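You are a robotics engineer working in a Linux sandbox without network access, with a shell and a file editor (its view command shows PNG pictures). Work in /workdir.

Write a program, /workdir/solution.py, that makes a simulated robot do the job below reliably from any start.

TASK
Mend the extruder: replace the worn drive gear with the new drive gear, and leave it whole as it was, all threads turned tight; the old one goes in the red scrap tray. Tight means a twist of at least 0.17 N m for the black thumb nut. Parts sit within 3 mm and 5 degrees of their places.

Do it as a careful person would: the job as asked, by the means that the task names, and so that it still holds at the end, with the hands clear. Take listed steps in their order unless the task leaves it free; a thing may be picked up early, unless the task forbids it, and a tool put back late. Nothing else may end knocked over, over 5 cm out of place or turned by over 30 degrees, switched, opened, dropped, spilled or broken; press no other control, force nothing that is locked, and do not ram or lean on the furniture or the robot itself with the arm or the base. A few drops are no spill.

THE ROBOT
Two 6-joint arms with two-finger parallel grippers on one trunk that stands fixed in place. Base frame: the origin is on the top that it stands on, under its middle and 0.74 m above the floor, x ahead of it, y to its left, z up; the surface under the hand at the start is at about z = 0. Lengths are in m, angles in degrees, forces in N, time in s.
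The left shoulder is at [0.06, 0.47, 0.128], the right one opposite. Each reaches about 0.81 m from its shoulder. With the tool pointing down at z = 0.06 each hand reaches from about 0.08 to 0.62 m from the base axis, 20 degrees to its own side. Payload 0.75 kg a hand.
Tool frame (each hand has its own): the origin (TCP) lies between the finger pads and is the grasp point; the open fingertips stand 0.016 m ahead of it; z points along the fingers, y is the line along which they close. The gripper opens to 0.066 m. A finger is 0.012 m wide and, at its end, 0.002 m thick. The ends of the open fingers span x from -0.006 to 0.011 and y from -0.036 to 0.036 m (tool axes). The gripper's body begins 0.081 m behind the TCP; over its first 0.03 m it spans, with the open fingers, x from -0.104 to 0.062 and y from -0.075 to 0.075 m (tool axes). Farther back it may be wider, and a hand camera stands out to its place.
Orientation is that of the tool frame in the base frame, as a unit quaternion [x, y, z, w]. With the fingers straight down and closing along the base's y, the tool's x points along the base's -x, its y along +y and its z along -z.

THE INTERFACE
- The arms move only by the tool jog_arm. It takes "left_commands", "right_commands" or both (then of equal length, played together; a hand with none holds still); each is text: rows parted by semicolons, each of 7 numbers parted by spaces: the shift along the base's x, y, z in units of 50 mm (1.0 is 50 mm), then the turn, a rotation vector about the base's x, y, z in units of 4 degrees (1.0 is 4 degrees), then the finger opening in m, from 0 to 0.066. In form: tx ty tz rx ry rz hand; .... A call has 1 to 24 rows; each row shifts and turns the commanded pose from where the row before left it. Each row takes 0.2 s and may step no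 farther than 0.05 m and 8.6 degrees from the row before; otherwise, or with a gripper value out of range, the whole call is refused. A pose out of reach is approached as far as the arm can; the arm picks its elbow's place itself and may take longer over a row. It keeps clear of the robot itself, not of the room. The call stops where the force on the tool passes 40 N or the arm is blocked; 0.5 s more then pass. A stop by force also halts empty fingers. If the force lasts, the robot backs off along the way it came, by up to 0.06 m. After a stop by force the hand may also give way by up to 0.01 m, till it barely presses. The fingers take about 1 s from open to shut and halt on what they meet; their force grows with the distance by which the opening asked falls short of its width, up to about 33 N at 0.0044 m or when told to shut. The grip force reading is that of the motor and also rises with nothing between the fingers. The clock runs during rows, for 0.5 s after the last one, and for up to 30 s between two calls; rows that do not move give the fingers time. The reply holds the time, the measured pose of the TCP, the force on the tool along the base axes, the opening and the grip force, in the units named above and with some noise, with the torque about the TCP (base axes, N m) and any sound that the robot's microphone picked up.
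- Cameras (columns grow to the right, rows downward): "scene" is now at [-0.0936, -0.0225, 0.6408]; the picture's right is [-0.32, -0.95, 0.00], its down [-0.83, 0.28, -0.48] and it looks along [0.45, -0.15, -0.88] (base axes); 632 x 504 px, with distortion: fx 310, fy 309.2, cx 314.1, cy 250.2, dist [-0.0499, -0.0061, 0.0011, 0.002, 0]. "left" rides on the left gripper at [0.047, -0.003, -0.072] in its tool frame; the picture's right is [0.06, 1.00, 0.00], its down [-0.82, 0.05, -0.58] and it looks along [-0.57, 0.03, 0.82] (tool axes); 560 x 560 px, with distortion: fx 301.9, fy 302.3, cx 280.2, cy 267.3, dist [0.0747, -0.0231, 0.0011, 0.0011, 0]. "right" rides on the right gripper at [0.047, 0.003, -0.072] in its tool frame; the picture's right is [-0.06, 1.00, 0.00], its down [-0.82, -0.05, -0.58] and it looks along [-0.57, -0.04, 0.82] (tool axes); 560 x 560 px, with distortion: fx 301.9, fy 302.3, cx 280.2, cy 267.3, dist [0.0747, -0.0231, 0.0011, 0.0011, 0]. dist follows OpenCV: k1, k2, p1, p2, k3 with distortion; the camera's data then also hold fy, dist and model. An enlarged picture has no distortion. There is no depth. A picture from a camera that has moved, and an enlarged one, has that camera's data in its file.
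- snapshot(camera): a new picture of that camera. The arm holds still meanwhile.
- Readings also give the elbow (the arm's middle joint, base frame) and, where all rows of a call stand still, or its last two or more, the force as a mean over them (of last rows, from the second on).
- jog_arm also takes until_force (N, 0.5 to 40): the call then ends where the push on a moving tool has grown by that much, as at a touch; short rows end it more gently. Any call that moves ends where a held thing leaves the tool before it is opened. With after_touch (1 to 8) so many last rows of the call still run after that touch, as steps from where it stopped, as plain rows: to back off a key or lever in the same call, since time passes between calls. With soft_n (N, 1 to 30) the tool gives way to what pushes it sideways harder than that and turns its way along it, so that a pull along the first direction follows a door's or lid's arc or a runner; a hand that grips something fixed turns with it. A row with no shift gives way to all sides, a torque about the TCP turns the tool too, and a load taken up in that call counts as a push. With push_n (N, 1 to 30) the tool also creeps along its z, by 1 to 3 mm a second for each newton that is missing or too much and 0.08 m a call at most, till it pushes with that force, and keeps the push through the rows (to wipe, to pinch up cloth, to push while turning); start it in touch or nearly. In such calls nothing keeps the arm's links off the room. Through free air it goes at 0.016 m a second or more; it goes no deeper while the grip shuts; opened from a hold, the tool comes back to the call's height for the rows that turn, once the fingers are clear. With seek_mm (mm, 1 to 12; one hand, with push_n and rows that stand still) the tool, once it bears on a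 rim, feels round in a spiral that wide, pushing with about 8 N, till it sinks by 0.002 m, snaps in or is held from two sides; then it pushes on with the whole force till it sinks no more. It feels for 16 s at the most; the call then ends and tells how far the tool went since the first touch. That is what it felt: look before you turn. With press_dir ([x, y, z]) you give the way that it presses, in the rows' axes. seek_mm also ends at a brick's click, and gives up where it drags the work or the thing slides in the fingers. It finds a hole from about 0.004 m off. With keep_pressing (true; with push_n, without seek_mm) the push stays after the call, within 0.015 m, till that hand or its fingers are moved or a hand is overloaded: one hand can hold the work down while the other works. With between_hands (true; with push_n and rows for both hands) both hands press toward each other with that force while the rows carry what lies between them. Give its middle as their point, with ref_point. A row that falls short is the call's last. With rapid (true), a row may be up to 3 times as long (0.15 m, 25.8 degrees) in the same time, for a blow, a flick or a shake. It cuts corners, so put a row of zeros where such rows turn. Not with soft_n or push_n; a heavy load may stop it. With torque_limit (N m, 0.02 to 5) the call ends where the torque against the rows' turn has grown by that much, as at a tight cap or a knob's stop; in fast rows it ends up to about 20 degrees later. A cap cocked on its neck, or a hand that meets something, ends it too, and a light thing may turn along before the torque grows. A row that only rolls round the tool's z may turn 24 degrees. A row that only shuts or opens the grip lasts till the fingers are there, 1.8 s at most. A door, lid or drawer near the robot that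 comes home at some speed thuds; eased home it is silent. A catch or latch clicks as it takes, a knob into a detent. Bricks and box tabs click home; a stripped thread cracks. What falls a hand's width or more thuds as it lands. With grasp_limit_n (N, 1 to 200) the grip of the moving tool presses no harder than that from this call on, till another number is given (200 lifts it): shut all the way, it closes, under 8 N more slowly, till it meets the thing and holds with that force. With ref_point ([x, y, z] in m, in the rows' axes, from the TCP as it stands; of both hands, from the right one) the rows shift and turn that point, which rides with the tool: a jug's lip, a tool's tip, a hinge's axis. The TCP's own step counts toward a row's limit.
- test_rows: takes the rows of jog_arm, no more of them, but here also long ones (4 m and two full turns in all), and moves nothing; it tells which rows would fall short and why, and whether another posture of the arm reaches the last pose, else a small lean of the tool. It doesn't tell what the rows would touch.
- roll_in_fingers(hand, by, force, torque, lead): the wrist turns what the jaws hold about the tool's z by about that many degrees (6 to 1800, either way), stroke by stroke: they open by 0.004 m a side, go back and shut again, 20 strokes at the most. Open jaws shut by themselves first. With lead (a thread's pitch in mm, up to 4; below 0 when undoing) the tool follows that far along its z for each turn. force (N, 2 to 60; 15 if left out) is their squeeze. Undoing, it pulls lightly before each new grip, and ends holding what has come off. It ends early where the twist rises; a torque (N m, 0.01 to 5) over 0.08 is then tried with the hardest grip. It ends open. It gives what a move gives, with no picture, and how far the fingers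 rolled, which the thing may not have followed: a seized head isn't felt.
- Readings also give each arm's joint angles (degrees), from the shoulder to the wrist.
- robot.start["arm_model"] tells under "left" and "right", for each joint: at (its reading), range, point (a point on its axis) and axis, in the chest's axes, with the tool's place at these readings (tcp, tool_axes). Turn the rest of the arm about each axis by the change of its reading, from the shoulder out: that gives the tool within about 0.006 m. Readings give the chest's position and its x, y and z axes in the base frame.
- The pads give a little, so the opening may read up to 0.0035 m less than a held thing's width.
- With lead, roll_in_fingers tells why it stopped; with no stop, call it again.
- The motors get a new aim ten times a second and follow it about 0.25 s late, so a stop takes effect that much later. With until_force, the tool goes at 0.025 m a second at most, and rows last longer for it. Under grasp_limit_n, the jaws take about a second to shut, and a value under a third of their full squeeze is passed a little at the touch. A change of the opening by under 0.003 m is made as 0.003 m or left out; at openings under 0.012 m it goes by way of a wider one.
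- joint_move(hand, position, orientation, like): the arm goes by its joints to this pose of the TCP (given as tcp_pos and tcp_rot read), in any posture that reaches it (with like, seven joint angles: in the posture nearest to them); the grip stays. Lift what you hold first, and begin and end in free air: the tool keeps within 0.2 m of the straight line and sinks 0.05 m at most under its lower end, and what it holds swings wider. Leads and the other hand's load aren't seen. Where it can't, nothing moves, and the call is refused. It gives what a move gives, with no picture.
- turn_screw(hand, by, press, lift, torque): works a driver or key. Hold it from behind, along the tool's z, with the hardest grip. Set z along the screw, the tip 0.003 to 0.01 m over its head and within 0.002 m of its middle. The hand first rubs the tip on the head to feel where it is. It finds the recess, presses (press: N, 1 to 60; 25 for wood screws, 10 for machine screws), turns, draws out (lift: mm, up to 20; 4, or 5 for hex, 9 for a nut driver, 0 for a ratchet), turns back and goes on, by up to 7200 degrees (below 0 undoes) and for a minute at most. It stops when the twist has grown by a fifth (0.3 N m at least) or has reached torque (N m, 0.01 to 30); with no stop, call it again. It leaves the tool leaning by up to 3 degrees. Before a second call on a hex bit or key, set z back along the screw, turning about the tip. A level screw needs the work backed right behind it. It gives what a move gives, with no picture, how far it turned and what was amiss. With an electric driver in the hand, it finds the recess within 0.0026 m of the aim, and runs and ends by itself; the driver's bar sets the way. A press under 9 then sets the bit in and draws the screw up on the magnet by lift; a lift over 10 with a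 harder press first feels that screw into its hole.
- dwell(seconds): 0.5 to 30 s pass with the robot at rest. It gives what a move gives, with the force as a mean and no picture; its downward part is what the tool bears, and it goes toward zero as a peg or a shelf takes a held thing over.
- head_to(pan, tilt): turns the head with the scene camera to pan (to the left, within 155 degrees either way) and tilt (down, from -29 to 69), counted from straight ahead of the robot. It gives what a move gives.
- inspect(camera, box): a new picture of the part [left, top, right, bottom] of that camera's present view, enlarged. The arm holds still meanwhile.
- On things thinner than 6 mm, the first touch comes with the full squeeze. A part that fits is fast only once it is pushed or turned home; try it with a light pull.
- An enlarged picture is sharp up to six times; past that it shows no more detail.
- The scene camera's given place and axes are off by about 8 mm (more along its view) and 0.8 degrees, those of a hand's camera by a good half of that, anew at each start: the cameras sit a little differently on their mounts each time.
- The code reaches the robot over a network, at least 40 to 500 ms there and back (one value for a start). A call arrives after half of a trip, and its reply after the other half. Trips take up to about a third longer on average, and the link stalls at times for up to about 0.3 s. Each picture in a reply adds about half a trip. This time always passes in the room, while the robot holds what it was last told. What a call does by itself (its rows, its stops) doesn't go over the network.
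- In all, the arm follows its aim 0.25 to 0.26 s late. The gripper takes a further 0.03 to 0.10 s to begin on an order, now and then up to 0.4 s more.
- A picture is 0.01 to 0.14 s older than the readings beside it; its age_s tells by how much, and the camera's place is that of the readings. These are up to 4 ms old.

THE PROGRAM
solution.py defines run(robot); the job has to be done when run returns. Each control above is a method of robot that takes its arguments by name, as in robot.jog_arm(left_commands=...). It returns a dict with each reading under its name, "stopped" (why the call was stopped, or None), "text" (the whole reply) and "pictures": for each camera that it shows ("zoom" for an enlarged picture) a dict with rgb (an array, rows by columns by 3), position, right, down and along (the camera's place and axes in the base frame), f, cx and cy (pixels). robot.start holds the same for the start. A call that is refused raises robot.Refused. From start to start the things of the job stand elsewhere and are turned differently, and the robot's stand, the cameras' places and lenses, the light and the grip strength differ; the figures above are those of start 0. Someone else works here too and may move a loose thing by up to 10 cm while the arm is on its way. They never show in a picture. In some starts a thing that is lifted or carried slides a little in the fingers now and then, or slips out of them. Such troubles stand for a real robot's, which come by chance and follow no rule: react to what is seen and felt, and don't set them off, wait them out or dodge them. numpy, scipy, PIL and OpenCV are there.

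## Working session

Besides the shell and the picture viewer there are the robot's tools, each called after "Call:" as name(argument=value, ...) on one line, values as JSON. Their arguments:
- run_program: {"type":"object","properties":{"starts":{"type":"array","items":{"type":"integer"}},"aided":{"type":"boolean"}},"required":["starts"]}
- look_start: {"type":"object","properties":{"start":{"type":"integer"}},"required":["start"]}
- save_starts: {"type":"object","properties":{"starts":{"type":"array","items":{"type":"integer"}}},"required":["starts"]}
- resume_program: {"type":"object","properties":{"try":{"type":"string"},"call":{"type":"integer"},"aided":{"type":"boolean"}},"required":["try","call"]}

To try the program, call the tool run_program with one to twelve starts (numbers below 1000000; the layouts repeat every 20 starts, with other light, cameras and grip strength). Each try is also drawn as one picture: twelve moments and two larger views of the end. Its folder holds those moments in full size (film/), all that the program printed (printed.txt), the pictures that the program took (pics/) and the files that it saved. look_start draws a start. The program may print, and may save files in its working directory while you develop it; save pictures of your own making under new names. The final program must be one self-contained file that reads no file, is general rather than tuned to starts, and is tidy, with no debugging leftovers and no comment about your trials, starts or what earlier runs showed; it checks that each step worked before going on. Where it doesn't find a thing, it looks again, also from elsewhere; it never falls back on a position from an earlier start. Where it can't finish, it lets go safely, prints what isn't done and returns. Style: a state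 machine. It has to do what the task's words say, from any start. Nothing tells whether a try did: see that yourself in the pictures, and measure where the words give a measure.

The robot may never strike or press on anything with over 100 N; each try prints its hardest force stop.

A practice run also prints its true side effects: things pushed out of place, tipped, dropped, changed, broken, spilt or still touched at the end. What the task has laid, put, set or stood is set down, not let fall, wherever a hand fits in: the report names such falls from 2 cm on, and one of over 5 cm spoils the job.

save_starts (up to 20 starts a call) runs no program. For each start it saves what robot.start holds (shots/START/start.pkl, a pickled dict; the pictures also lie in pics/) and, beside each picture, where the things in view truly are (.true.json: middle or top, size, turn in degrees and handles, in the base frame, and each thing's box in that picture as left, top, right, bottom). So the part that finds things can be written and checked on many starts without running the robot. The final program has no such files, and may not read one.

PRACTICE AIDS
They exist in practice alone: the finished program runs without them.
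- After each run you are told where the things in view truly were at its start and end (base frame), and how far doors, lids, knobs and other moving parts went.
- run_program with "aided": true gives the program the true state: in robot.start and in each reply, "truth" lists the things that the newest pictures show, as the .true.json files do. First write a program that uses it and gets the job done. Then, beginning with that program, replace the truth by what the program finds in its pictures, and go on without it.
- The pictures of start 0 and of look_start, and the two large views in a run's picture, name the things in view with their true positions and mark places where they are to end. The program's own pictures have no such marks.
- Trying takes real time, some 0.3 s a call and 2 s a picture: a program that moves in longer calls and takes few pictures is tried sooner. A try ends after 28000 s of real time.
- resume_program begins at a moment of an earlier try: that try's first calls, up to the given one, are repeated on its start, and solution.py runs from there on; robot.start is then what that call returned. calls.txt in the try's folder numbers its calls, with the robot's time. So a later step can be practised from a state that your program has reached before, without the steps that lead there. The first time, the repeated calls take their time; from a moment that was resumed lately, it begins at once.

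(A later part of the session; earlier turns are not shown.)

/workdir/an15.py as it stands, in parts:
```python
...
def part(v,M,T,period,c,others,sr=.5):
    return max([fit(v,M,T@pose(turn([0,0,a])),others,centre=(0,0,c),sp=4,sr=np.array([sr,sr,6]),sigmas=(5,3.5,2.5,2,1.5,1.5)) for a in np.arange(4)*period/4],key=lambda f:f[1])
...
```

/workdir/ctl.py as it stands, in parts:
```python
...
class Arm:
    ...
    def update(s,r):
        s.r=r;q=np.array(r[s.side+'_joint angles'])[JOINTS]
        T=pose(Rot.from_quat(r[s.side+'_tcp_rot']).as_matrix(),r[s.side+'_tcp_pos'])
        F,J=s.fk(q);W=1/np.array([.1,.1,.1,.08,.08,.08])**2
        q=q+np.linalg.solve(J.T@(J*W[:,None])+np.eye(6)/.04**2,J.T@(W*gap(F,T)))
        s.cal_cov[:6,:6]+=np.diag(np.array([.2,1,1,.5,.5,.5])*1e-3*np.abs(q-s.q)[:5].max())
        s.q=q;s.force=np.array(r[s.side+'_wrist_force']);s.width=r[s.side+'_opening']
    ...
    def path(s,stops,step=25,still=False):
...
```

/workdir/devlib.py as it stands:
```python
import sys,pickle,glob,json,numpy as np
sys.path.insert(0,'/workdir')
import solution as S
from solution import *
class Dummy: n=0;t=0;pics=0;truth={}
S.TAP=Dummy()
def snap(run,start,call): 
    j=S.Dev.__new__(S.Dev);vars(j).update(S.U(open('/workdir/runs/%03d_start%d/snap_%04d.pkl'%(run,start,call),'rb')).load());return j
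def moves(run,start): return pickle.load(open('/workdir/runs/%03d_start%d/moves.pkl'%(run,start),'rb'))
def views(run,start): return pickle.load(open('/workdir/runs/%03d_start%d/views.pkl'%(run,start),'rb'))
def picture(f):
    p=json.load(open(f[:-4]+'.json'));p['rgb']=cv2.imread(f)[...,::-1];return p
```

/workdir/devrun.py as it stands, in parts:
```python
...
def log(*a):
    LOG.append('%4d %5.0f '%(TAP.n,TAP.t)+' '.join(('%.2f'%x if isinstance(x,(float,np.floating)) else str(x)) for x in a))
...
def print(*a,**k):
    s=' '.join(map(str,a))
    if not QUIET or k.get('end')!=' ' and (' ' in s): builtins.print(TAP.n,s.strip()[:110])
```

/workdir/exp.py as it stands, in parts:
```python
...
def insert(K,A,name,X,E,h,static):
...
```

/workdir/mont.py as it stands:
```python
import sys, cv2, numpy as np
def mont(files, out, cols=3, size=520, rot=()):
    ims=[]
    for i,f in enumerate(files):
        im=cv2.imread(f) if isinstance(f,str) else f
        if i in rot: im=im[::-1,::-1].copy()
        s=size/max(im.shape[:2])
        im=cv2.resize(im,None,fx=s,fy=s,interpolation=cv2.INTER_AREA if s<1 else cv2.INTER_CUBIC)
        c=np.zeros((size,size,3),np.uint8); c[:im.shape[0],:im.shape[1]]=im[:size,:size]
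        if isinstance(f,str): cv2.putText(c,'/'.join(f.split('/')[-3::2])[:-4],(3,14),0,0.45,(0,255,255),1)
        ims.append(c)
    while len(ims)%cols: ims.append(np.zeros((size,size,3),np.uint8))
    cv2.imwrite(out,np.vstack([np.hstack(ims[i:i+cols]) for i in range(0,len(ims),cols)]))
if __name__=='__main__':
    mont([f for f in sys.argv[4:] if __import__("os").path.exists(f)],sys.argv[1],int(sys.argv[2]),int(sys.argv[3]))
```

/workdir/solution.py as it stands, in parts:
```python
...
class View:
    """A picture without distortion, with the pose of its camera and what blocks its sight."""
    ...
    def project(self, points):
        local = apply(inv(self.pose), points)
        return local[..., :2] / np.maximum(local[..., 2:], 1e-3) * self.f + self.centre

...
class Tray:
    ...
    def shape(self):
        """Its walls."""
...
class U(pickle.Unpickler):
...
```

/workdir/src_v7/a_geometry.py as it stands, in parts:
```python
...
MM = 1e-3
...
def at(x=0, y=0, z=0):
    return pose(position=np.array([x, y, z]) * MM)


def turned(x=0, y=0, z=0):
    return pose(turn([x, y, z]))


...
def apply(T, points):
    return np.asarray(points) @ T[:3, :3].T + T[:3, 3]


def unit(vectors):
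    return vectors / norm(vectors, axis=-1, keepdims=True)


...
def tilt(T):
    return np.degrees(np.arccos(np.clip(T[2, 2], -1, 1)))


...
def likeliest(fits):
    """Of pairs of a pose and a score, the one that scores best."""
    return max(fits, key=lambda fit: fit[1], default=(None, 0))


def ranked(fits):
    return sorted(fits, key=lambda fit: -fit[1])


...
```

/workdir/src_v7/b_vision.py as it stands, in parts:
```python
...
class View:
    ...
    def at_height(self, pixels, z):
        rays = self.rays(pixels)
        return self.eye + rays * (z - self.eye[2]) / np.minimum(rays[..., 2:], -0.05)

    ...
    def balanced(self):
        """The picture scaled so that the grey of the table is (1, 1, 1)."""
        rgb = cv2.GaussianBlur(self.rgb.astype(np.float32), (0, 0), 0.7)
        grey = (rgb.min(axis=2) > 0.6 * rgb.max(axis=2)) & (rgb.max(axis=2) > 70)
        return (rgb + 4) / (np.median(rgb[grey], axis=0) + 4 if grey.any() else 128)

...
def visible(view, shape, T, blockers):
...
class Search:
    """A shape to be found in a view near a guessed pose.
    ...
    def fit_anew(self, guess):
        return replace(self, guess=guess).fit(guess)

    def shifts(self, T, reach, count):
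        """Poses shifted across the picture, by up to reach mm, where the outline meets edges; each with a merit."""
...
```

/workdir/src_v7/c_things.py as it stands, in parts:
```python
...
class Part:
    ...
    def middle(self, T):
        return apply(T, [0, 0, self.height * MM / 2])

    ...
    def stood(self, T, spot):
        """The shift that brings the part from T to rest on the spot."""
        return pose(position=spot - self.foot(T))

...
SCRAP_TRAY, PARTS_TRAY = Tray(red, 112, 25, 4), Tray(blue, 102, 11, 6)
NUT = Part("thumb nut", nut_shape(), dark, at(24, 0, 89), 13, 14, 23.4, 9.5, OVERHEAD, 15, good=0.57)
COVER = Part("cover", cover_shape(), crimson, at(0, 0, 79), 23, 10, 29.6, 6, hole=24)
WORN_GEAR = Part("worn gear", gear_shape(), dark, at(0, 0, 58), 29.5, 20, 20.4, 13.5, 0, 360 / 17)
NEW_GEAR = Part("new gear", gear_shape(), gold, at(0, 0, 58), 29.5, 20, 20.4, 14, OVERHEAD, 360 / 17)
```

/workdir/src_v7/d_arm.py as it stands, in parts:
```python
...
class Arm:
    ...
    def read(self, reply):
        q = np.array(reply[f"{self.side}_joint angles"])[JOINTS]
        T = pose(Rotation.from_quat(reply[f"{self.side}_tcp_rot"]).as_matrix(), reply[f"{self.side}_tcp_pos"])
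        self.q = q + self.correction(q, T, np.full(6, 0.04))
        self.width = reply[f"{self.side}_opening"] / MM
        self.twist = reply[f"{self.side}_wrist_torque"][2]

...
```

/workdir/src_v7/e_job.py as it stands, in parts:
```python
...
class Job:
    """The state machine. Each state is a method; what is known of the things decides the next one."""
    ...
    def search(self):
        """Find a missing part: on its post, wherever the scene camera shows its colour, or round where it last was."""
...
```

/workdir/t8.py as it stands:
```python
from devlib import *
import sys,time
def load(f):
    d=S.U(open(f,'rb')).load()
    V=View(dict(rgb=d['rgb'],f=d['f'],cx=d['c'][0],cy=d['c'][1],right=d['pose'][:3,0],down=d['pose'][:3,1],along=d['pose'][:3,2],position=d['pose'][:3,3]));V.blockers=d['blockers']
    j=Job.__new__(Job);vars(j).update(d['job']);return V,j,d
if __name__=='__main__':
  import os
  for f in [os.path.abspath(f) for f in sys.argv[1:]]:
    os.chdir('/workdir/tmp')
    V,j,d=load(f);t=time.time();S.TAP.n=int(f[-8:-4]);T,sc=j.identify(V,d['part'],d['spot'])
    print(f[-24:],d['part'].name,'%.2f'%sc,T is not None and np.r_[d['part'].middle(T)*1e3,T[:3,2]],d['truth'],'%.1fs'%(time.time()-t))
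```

View /workdir/tmp/m.png

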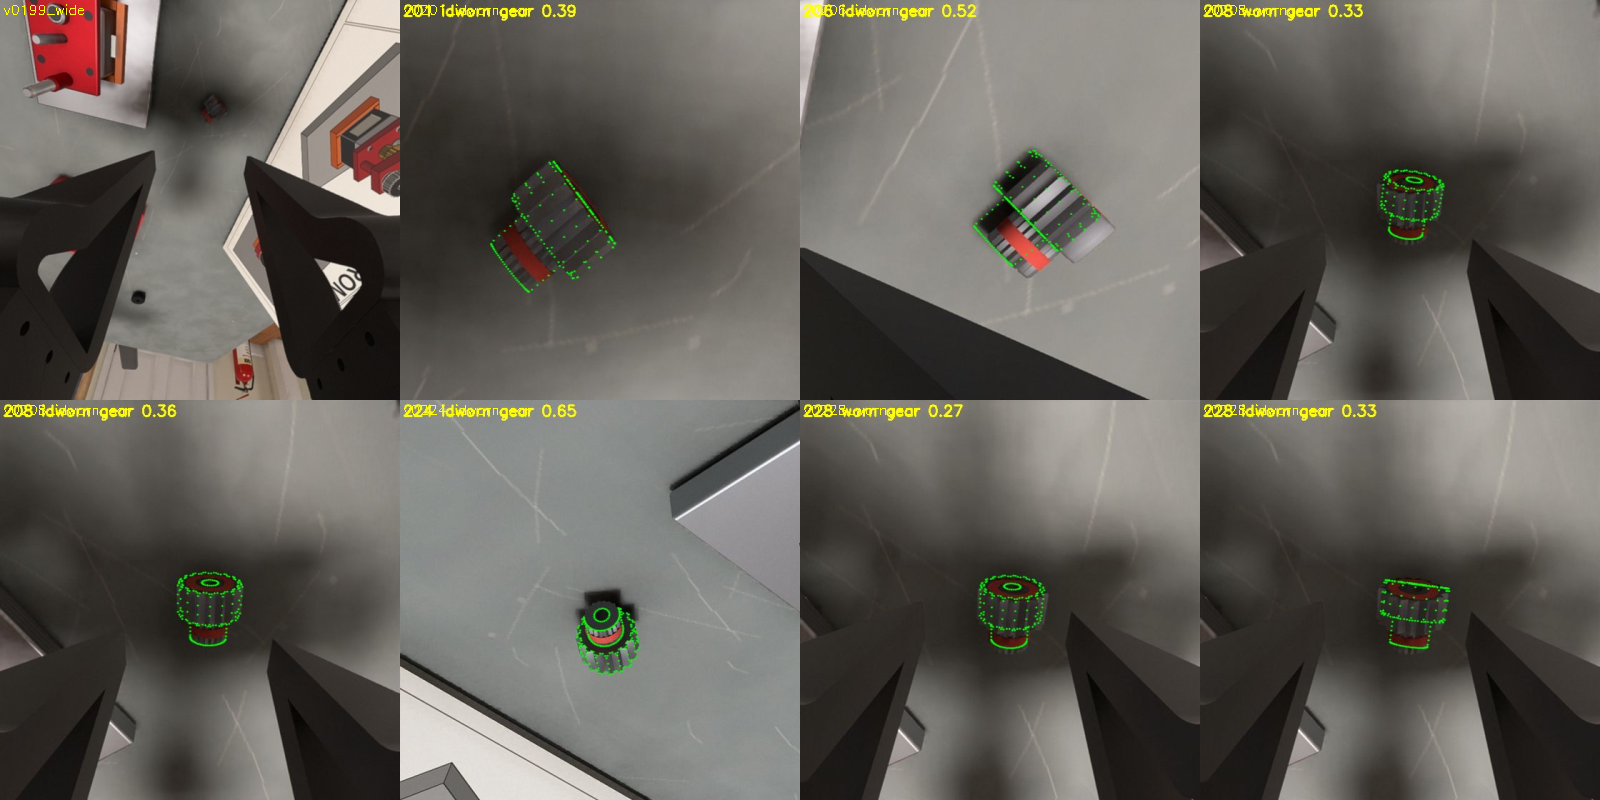

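```bash
cd /workdir && python3 - <<'EOF'
import glob,re,os
from collections import Counter
n=0;C=Counter();rows=[]
for d in sorted(glob.glob('runs/*_start*')):
    f=d+'/log.txt'
    if not os.path.exists(f): continue
    L=open(f).read().split('\n')
    if not L or not L[0].strip().startswith('0'): continue
    held=None;state=None;reached=False
    ev=[]
    for l in L:
        m=re.search(r'== (\w+) ?(.*)',l)
        if m: state=m[1];held=m[2] or None
        if 'shut ' in l: held=re.search(r'shut (\D+) ',l)[1]
        if '== scrap' in l: reached=True
        if 'STOP' in l and 'left the tool' in l or 'slipped out' in l: ev.append((l.split()[0],state,held))
    n+=reached
    for e in ev: C[e[2]]+=1;rows.append((d,e))
print(n,C)
for r in rows: print(r)
EOF
grep -l "is missing" runs/052*/printed.txt; grep -h "missing\|left the tool" runs/052*/printed.txt
```

```text
70 Counter({'new gear': 6, 'cover': 4, None: 3, 'worn gear': 1})
('runs/036_start0', ('82', 'unscrew_nut', None))
('runs/037_start2', ('24', 'unscrew', None))
('runs/037_start2', ('40', 'unscrew', None))
('runs/040_start12', ('232', 'fit', 'new gear'))
('runs/040_start6', ('189', 'pick_up', 'new gear'))
('runs/040_start8', ('242', 'fit', 'cover'))
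('runs/045_start18', ('235', 'fit', 'new gear'))
('runs/045_start18', ('235', 'fit', 'new gear'))
('runs/046_start30', ('154', 'park', 'cover'))
('runs/051_start42', ('227', 'pick_up', 'cover'))
('runs/051_start42', ('249', 'fit', 'cover'))
('runs/059_start49', ('376', 'fit', 'new gear'))
('runs/059_start54', ('170', 'scrap', 'worn gear'))
('runs/061_start86', ('197', 'fit', 'new gear'))
runs/052_start60/printed.txt
runs/052_start62/printed.txt
runs/052_start64/printed.txt
  the thumb nut is missing
  the thumb nut is missing
  the thumb nut is missing
```

```bash
cd /workdir && cat > tmp/g1.py <<'EOF'
import pickle,glob,sys,cv2,numpy as np
sys.path.insert(0,'/workdir')
import solution as S
def load(f): return S.U(open(f,'rb')).load()
ims=[]
for f in ['063_start94/id_0206','063_start94/id_0224','063_start94/id_0208','063_start97/id_0208','063_start97/id_0213','063_start97/id_0262','063_start95/id_0176','063_start95/id_0188','063_start95/id_0196','063_start95/id_0251','063_start97/id_0228','063_start97/id_0230']:
    d=load('runs/'+f+'.pkl');im=d['rgb'][...,::-1]
    v=S.View.__new__(S.View);v.pose,v.f,v.centre=d['pose'],d['f'],d['c']
    p=v.project(d['spot']).astype(int);h=170
    im=cv2.copyMakeBorder(im,h,h,h,h,cv2.BORDER_CONSTANT);p=np.clip(p,0,d['rgb'].shape[0])
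    c=cv2.resize(im[p[1]:p[1]+2*h,p[0]:p[0]+2*h],(400,400));cv2.putText(c,f[9:],(4,20),0,.6,(0,255,255),2);ims.append(c)
cv2.imwrite('tmp/m.png',np.vstack([np.hstack(ims[i:i+4]) for i in range(0,12,4)]))
EOF
python3 tmp/g1.py; cd runs; python3 ../mont.py ../tmp/m2.png 4 400 061_start86/v0170_worngear.jpg 061_start86/v0176_worngear.jpg 061_start86/v0183_worngear.jpg 061_start86/v0160_body.jpg; ls 063_start9[4578]/id_*.pkl | wc -l;  ls */id_*.pkl | wc -l
```

```text
383
1784
```

View /workdir/tmp/m.png

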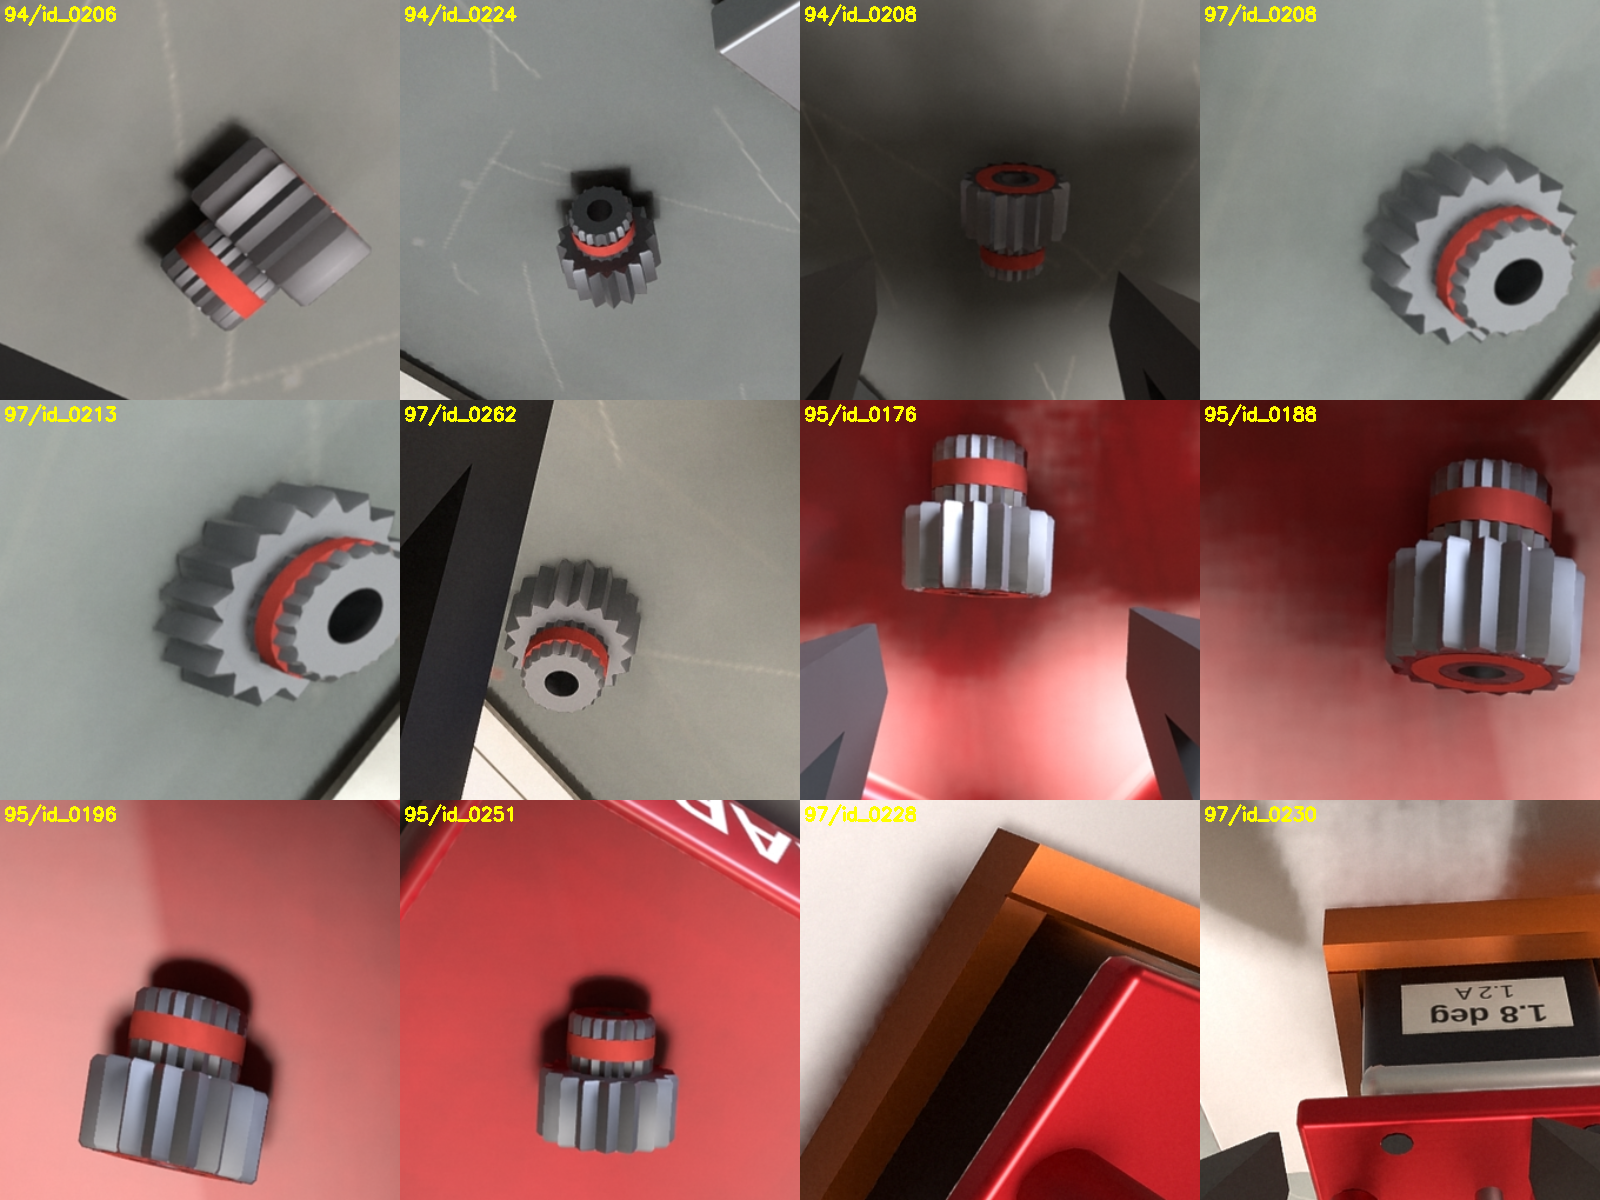

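View /workdir/tmp/m2.png

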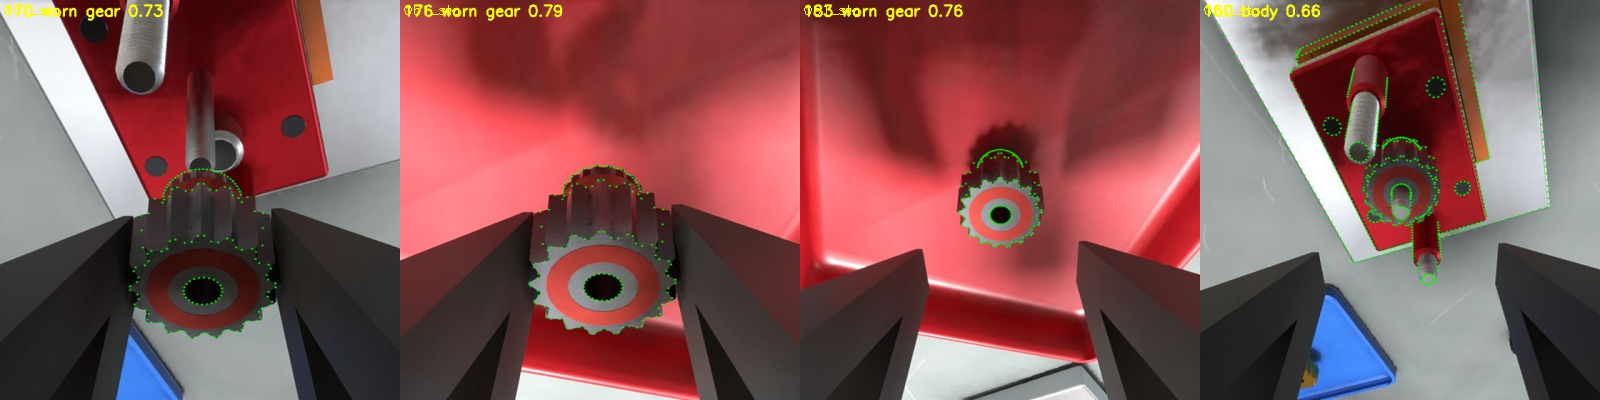

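```bash
cd /workdir && grep -l "id_" t*.py; sed -n 1,60p t22.py; cat ed.py; awk '$1>=165 && $1<=215' runs/059_start54/log.txt | grep -v "push\|leaflet\|tray \|settle\|scene\|SAID" | cut -c1-150 | head -40
```

```text
t11.py
t13.py
t14.py
from t20 import *
from multiprocessing import Pool
def one(d):
    run,start=int(d[5:8]),int(d.split('start')[1])
    L=open(d+'/log.txt').read()
    fs=sorted((f for f in glob.glob(d+'/pics/*.png') if not f.split('/')[-1].startswith('000')),key=lambda f:int(f.split('/')[-1].split('_')[0]))
    B={v['n']:v for v in views(run,start) if v['tag']=='body'};out=[]
    for n in re.findall(r'\n +(\d+) +\d+ +height cover .*\n.*height thumb',L):
        v=B[int(n)];V=View(picture(fs[v['pic']-1]));V.pose=v['pose'];V.blockers=[(finger_shape(.036),v['blockers'][0])]
        for part in(COVER,NUT):
            seat=v['T']@part.seat
            T,sc=likeliest(fp(None,V,part,raised(seat,z),(.3,.3,3,.5,.5,8 if part.tooth else .5)) for z in (0,2));out+=[part.name,round(sc,2),gap(seat,T)[:3]]
    return d,*out
with Pool(2) as p:
    for r in p.map(one,[d for d in sorted(glob.glob('runs/04[0-5]_*')+glob.glob('runs/03[5-9]_*')) if 'mended' in open(d+'/printed.txt').read()]): print(*r)
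import re
class F:
    def __init__(s,p): s.p='/workdir/'+p;s.s=open(s.p).read()
    def __enter__(s): return s
    def __exit__(s,t,*a):
        if t is None: open(s.p,'w').write(s.s)
    def sub(s,old,new,all=False):
        n=s.s.count(old);assert n==1 or (all and n),(n,old)
        s.s=s.s.replace(old,new)
    def meth(s,name,new):
        a=s.s.index('    def %s(self'%name)
        m=re.search(r'\n\n(    def |    @|    # ----|\n\S)',s.s[a:])
        s.s=s.s[:a]+new.strip('\n')+s.s[a+m.start():] if new else s.s[:a]+s.s[a+m.start()+2:]
 167   305  part worn gear 0.61 [-0.62 -0.62 -7.22  0.26  0.55  2.69] ([0.229, -0.195, 0.029], -85.0, 1)
 167   305  part worn gear 0.71 [-0.38  0.21 -3.86  0.57  1.19  4.39] ([0.229, -0.195, 0.029], -85.0, 1)
 167   305  part worn gear 0.72 [-0.14  0.27 -0.24  0.47  0.57  0.16] ([0.229, -0.195, 0.029], -85.0, 1)
 167   305  part worn gear 0.73 [-0.92 -1.55 -0.4  -4.81  2.85  0.33] ([0.229, -0.195, 0.029], -85.0, 1)
 167   305  part worn gear 0.72 [ 0.76  2.04 -0.33  5.58 -2.02 -0.09] ([0.229, -0.195, 0.029], -85.0, 1)
 167   305  held False [ 3.43  0.51 34.22] [-0.03 -0.02 -1.  ] w 20.00
 170   311 STOP stopped in row 4 (right hand): the held thing left the tool; the commanded pose is now the measured one
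 173   315  part worn gear 0.73 [-4.79  2.6  -2.86 -0.56  0.14 -1.84] ([0.225, -0.191, 0.014], -87.0, 0)
 177   320 == pick_up 
 177   320  plan left [221.13 232.12  28.95] [ 0.04  0.47 -0.88] [ 65.56  16.32 114.74 -16.2   75.53 -22.62]
 180   332  part new gear 0.88 [-0.35 -6.52 -0.67 -0.05  0.04  0.1 ] ([0.219, 0.234, 0.016], -80.0, 0)
 183   336  part new gear 0.92 [ 0.37 -0.18  1.42  0.62 -0.33  0.06] ([0.219, 0.234, 0.016], -80.0, 0)
 184   338  shut new gear 20.70 [-2.2   0.09 22.49] [ 66.08  17.52 113.25 -15.91  76.21 -22.59]
 186   339  part new gear 0.86 [ 0.36  0.03  0.09 -0.02 -0.26  0.07] ([0.219, 0.233, 0.036], -80.0, 1)
 186   339  part new gear 0.87 [ 0.01  0.05  0.01  0.13 -0.02  0.  ] ([0.219, 0.233, 0.036], -80.0, 1)
 186   339  part new gear 0.83 [ 0.45  0.64  0.05  1.75 -1.3   0.02] ([0.219, 0.233, 0.036], -80.0, 1)
 186   339  part new gear 0.84 [-0.05 -0.73  0.15 -2.03  0.13 -0.03] ([0.219, 0.233, 0.036], -80.0, 1)
 186   339  held True [-2.1   0.44 22.44] [ 0.46 -0.01 -0.89] w 20.70
 186   339 == fit new gear
 190   351  part new gear 0.90 [-0.01  0.03 -0.11  0.2  -0.14 11.83] ([0.142, 0.006, 0.121], 127.0, 1)
 190   351  part new gear 0.90 [ 0.    0.   -0.01  0.   -0.    0.01] ([0.142, 0.006, 0.121], 127.0, 1)
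 190   351  part new gear 0.75 [ 0.33 -0.22  0.14 -0.54 -0.85 -0.05] ([0.142, 0.006, 0.121], 127.0, 1)
 190   351  part new gear 0.75 [-0.54  0.53  0.14  1.49  1.47 -0.02] ([0.142, 0.006, 0.121], 127.0, 1)
 190   351  held True [-2.17  0.43 22.52] [ 0.47 -0.01 -0.88] w 20.50
 191   351  locate 0.86 [ 1.61 -1.01  0.31  0.26 -0.55 -0.09]
 193   355  locate 0.86 [-0.8   0.18  0.05 -0.05  0.23 -0.08]
 193   355  part new gear 0.92 [ 0.14  0.    0.06  0.07 -0.3  -0.01] ([0.18, 0.016, 0.106], 127.0, 0)
 193   355  part new gear 0.92 [ 0.    0.    0.01  0.   -0.01 -0.  ] ([0.18, 0.016, 0.106], 127.0, 0)
 193   355  part new gear 0.88 [ 0.2  -0.47  0.15 -1.27 -0.55 -0.05] ([0.18, 0.016, 0.106], 127.0, 0)
 193   355  part new gear 0.89 [ 0.    0.94  0.12  2.63 -0.03  0.13] ([0.18, 0.016, 0.106], 127.0, 0)
 193   355  held True [-2.09  0.31 22.5 ] [ 0.47 -0.01 -0.89] w 20.50
 199   363  part new gear 0.84 [-0.52 -0.13 -0.05 -0.44  1.39 -0.23] ([0.181, 0.016, 0.093], 127.0, 1)
 199   363  part new gear 0.83 [-0.03 -0.01 -0.01 -0.03  0.08 -0.  ] ([0.181, 0.016, 0.093], 127.0, 1)
 199   363  part new gear 0.84 [ 0.28 -0.46  0.18 -1.26 -0.79  0.08] ([0.181, 0.016, 0.093], 127.0, 1)
 199   363  part new gear 0.84 [-0.19  0.6   0.09  1.66  0.52 -0.03] ([0.181, 0.016, 0.093], 127.0, 1)
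 199   363  held True [-2.25  0.82 22.47] [ 0.47 -0.03 -0.88] w 20.50
 199   363  ENGAGED new gear [-0.71 -0.47 23.73 -1.04  1.39 -0.01]
 206   379  lowered new gear [-0.33 -0.08 -0.79 -0.03  0.17 -0.  ]
 213   397  locate 0.80 [-0.31 -0.69 -0.04  0.34  0.23 -0.05]
 213   397  height new gear 0.86 ([0.181, 0.016, 0.068], 127.0, 0)
```

```bash
cd /workdir && cat t13.py; echo ------; cat t14.py | head -40; echo -----; cat t20.py | head -30
```

```text
from t8 import *
from t7 import mk
V,j,d=load('runs/046_start21/id_0129.pkl');part=d['part'];ims=[]
for a in ((24,11.6,12.25,4.4,14,7,.5,3.3,1),(24,11.6,12.25,4,14,7,.5,3.3,1),(24,11.6,12.25,5,14,7,.5,3.3,1),(24,11.6,12.25,4.4,14,7.3,.5,3.2,1),(24,11.6,12.25,4,14,7.5,.5,3.2,1),(24,11.6,12.25,5,14,7.3,.5,3.2,1)):
    sh=mk(*a);best=(None,0)
    for k in range(3):
        R=turned(y=180)@turned(z=5*k);g=part.stood(R,np.array([.3665,.0255,.001]))@R
        s=Search(V,sh,g,part.middle(at()),(4,4,4,6,6,8));best=likeliest([best,s.scan([g],10,4)])
    T,sc=best;print(a,sc,part.middle(T)*1e3,tilt(T),s.credit(T,dark))
    im=(255*(V.rgb[...,::-1]/255)**.5).astype(np.uint8);im=cv2.resize(im,None,fx=2,fy=2)
    for p in V.project(apply(T,visible(V,sh,T,())[0])): cv2.circle(im,(int(p[0]*16+4),int(p[1]*16+4)),8,(0,255,0),-1,cv2.LINE_AA,3)
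    c=(V.project(part.middle(T))*2).astype(int);ims.append(im[c[1]-270:c[1]+270,c[0]-270:c[0]+270])
print(V.rgb.shape)
cv2.imwrite('tmp/m.png',np.vstack([np.hstack(ims[k:k+3]) for k in range(0,len(ims),3)]))
------
from t8 import *
import collections
rows=[]
for f in sorted(glob.glob('runs/04[2-9]*/id_*.pkl')+glob.glob('runs/0[5-9]*/id_*.pkl')):
    try: d=S.U(open(f,'rb')).load()
    except Exception as e: continue
    if not d['truth'] or not d['truth'][0]: continue
    c=np.array(d['truth'][0]);l=apply(inv(d['pose']),c);px=l[:2]/l[2]*d['f']+d['c'];l2=apply(inv(d['pose']),d['spot']);ps=l2[:2]/l2[2]*d['f']+d['c']
    off=norm(px-ps)/d['f']*l[2]*1e3
    rows.append((f,d['part'].name,off,d['truth']))
pos=[r for r in rows if r[2]<25];neg=[r for r in rows if r[2]>60]
print(len(pos),len(neg),collections.Counter((r[0][5:16],r[1],r[3][2],r[3][0][2]) for r in pos),collections.Counter(r[1] for r in neg))
pickle.dump((pos,neg),open('tmp/ids.pkl','wb'))
-----
from t19 import *
S.keep=lambda *a,**k:0
fp=Job.find_part.__closure__[[c.cell_contents.__name__ for c in Job.find_part.__closure__].index('find_part')].cell_contents
def posts(run,start,name):
    L=open('runs/%03d_start%d/log.txt'%(run,start)).read()
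    fs=sorted((f for f in glob.glob('runs/%03d_start%d/pics/*.png'%(run,start)) if not f.split('/')[-1].startswith('000')),key=lambda f:int(f.split('/')[-1].split('_')[0]))
    B={v['n']:v for v in views(run,start) if v['tag']=='body'}
    for n,h in re.findall(r'\n +(\d+) +\d+ +height %s (\S+).*(?=\n +\d+ +\d+ (?:==|SETB))'%name,L):
        v=B[int(n)];V=View(picture(fs[v['pic']-1]));V.pose=v['pose'];V.blockers=[(finger_shape(.036),v['blockers'][0])]
        yield int(n),h,V,v['T']
if __name__=='__main__':
  for r,s in[(49,21)]+[(45,k) for k in(0,13,14,15,16,17,18,19)]:
    for part in(NUT,NEW_GEAR):
        for n,h,V,E in posts(r,s,part.name):
            seat=E@part.seat;d=(.3,.3,3,.5,.5,8)
            up=likeliest(fp(None,V,part,raised(seat,z),d) for z in np.arange(0,10,2))
            dn=fp(None,V,part,seat@at(z=part.height)@turned(y=180),(.3,.3,.5,.5,.5,8))
            print(r,s,n,part.name,h,'up %.2f'%up[1],gap(seat,up[0])[:3],'down %.2f'%dn[1],gap(seat@at(z=part.height),dn[0])[:3],'angle %.0f'%np.degrees(np.arccos(unit(V.eye-seat[:3,3])[2])))
```

```bash
cd /workdir && cat t8.py; echo ----; cat t11.py
```

```text
from devlib import *
import sys,time
def load(f):
    d=S.U(open(f,'rb')).load()
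    V=View(dict(rgb=d['rgb'],f=d['f'],cx=d['c'][0],cy=d['c'][1],right=d['pose'][:3,0],down=d['pose'][:3,1],along=d['pose'][:3,2],position=d['pose'][:3,3]));V.blockers=d['blockers']
    j=Job.__new__(Job);vars(j).update(d['job']);return V,j,d
if __name__=='__main__':
  import os
  for f in [os.path.abspath(f) for f in sys.argv[1:]]:
    os.chdir('/workdir/tmp')
    V,j,d=load(f);t=time.time();S.TAP.n=int(f[-8:-4]);T,sc=j.identify(V,d['part'],d['spot'])
    print(f[-24:],d['part'].name,'%.2f'%sc,T is not None and np.r_[d['part'].middle(T)*1e3,T[:3,2]],d['truth'],'%.1fs'%(time.time()-t))
----
from devlib import *
import os,time
def pic_at(run,st,n):
    k=sum(1 for l in open('runs/%03d_start%d/texts.txt'%(run,st)) if l.startswith('#') and l.split()[1] in('inspect','snapshot') and int(l.split()[0][1:])<=n)
    fs=sorted((f for f in glob.glob('runs/%03d_start%d/pics/*.png'%(run,st)) if not f.split('/')[-1].startswith('000')),key=lambda f:int(f.split('/')[-1].split('_')[0]))
    return fs[k-1]
for run,st,ns,call,true in ((45,13,(284,291),281,(151,-119)),(45,16,(260,267,274),257,(208,-244))):
    j=snap(run,st,call)
    for n in ns:
        d=S.U(open('runs/%03d_start%d/id_%04d.pkl'%(run,st,n+1),'rb')).load()
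        V=View(picture(pic_at(run,st,n)));V.pose=d['pose'];V.blockers=d['blockers'];t=time.time()
        print(true,[((p[:2]*1e3).round().tolist(),round(float(s),2)) for p,s in sorted(V.spots(dark,23.4,[(LEAFLET,j.leaflet)]),key=lambda x:-x[1])[:7]],time.time()-t)
```

```bash
cd /workdir && cat > wg.py <<'EOF'
"""offline harness on the plain source"""
import glob,pickle,sys,types,time,json,os
SRC=os.environ.get('SRC','src')
code=''.join(open(f).read() for f in sorted(glob.glob('/workdir/%s/[a-z]_*.py'%SRC)))
S=types.ModuleType('plain');sys.modules['plain']=S;exec(compile(code,'plain','exec'),S.__dict__)
globals().update({k:v for k,v in vars(S).items() if not k.startswith('__')})
np.set_printoptions(precision=2,suppress=True,linewidth=170);cv2.setNumThreads(1)
PARTS={p.name:p for p in(NUT,COVER,WORN_GEAR,NEW_GEAR)};PARTS.update(red=SCRAP_TRAY,blue=PARTS_TRAY)
class U(pickle.Unpickler):
    def persistent_load(s,k): return None if k=='tap' else PARTS[k]
    def find_class(s,m,n): return getattr(S,n) if n in('Arm','View','Shape') else super().find_class(m,n)
def load(f):
    d=U(open(f,'rb')).load()
    V=View(dict(rgb=d['rgb'],f=d['f'],cx=d['c'][0],cy=d['c'][1],right=d['pose'][:3,0],down=d['pose'][:3,1],along=d['pose'][:3,2],position=d['pose'][:3,3]));V.blockers=d['blockers']
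    j=Job.__new__(Job);vars(j).update(d['job']);j.random=np.random.default_rng(0);return V,j,d
def draw(V,shape,T,text,h=150,out=400):
    im=V.rgb[...,::-1].copy()
    for p in V.project(apply(T,visible(V,shape,T,())[0])): cv2.circle(im,(int(p[0]*8),int(p[1]*8)),5,(0,255,0),-1,cv2.LINE_AA,3)
    p=np.clip(V.project(apply(T,[0,0,.01])),0,V.size).astype(int);im=cv2.copyMakeBorder(im,h,h,h,h,cv2.BORDER_CONSTANT)
    c=cv2.resize(im[p[1]:p[1]+2*h,p[0]:p[0]+2*h],(out,out));cv2.putText(c,text,(4,20),0,.55,(0,255,255),2);return c
def sheet(ims,cols,name='tmp/m.png'):
    ims=ims+[ims[0]*0]*(-len(ims)%cols);cv2.imwrite(name,np.vstack([np.hstack(ims[i:i+cols]) for i in range(0,len(ims),cols)]))
EOF
cat > tmp/g2.py <<'EOF'
from wg import *
import collections
rows=[]
for f in sorted(glob.glob('runs/063*/id_*.pkl')):
    d=U(open(f,'rb')).load()
    if not d['truth'] or not d['truth'][0]: continue
    c=np.array(d['truth'][0]);l=apply(inv(d['pose']),c);px=l[:2]/l[2]*d['f']+d['c'];l2=apply(inv(d['pose']),d['spot']);ps=l2[:2]/l2[2]*d['f']+d['c']
    rows.append((f,d['part'].name,norm(px-ps)/d['f']*l[2]*1e3,d['truth']))
pos=[r for r in rows if r[2]<28];neg=[r for r in rows if r[2]>55]
print(len(rows),len(pos),len(neg),collections.Counter((r[0][5:16],r[1],r[3][2],r[3][0][2]) for r in pos),collections.Counter(r[1] for r in neg))
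pickle.dump((pos,neg),open('tmp/wids.pkl','wb'))
# measure the paint
for f,R in (('063_start95/id_0176',None),('063_start95/id_0188',None),('063_start94/id_0224',None),('063_start95/id_0196',None),('063_start94/id_0206',None)):
    V,j,d=load('runs/'+f+'.pkl');part=WORN_GEAR;s=Search(V,part.shape,at(),part.middle(at()),(4,4,4,6,6,8))
    foot=V.at_height(V.project(np.array(d['truth'][0])),d['truth'][0][2])-[0,0,.01]
    st=[part.stood(R,foot)@R for R in [turned(z=y)@turned(y=d['truth'][2]) for y in range(0,360,10)]]
    sh=ranked([x for T in st for x in s.shifts(T,18,2)])[:10]
    T,sc=likeliest(s.fit_anew(T) for T,_ in sh)
    for _ in range(3): T,sc=likeliest(s.fit_anew(T@turned(z=k*5.3)) for k in range(4))
    e=apply(inv(T),V.eye);o=unit(e*[1,1,0]);zs=np.arange(0,9.1,.25)
    px=V.project(apply(T,o*6.6*MM+np.outer(zs,[0,0,MM]))).astype(int);c=V.balanced[px[:,1],px[:,0]]
    r=zs[c[:,0]>1.6*c[:,1]];print(f,round(sc,2),round(tilt(T)),r.min(),r.max(),c[18],'view angle',np.degrees(np.arccos(unit(e)[2])))
EOF
PYTHONPATH=. python3 tmp/g2.py
```

```text
Traceback (most recent call last):
  File "/workdir/tmp/g2.py", line 1, in <module>
    from wg import *
  File "/workdir/wg.py", line 5, in <module>
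    S=types.ModuleType('plain');sys.modules['plain']=S;exec(compile(code,'plain','exec'),S.__dict__)
                                                       ~~~~^^^^^^^^^^^^^^^^^^^^^^^^^^^^^^^^^^^^^^^^^
  File "plain", line 13, in <module>
ModuleNotFoundError: No module named 'cv2'
```

```bash
cd /workdir && echo $PYTHONPATH; PYTHONPATH=.:$PYTHONPATH python3 tmp/g2.py
```

```text
383 96 282 Counter({('063_start94', 'worn gear', 90, 0.011): 61, ('063_start95', 'worn gear', 66, 0.014): 19, ('063_start97', 'worn gear', 180, 0.01): 16}) Counter({'worn gear': 282})
063_start95/id_0176 0.61 70 3.25 6.25 [1.92 0.84 0.75] view angle 79.4253561834372
063_start95/id_0188 0.61 67 0.0 5.75 [0.7  0.38 0.37] view angle 71.44305621611527
063_start94/id_0224 0.68 89 3.75 7.75 [1.53 0.63 0.59] view angle 142.32950987572224
063_start95/id_0196 0.64 68 3.25 5.75 [0.99 0.56 0.52] view angle 84.72878477948129
063_start94/id_0206 0.49 89 3.0 6.25 [1.01 0.36 0.33] view angle 85.44457747931479
```

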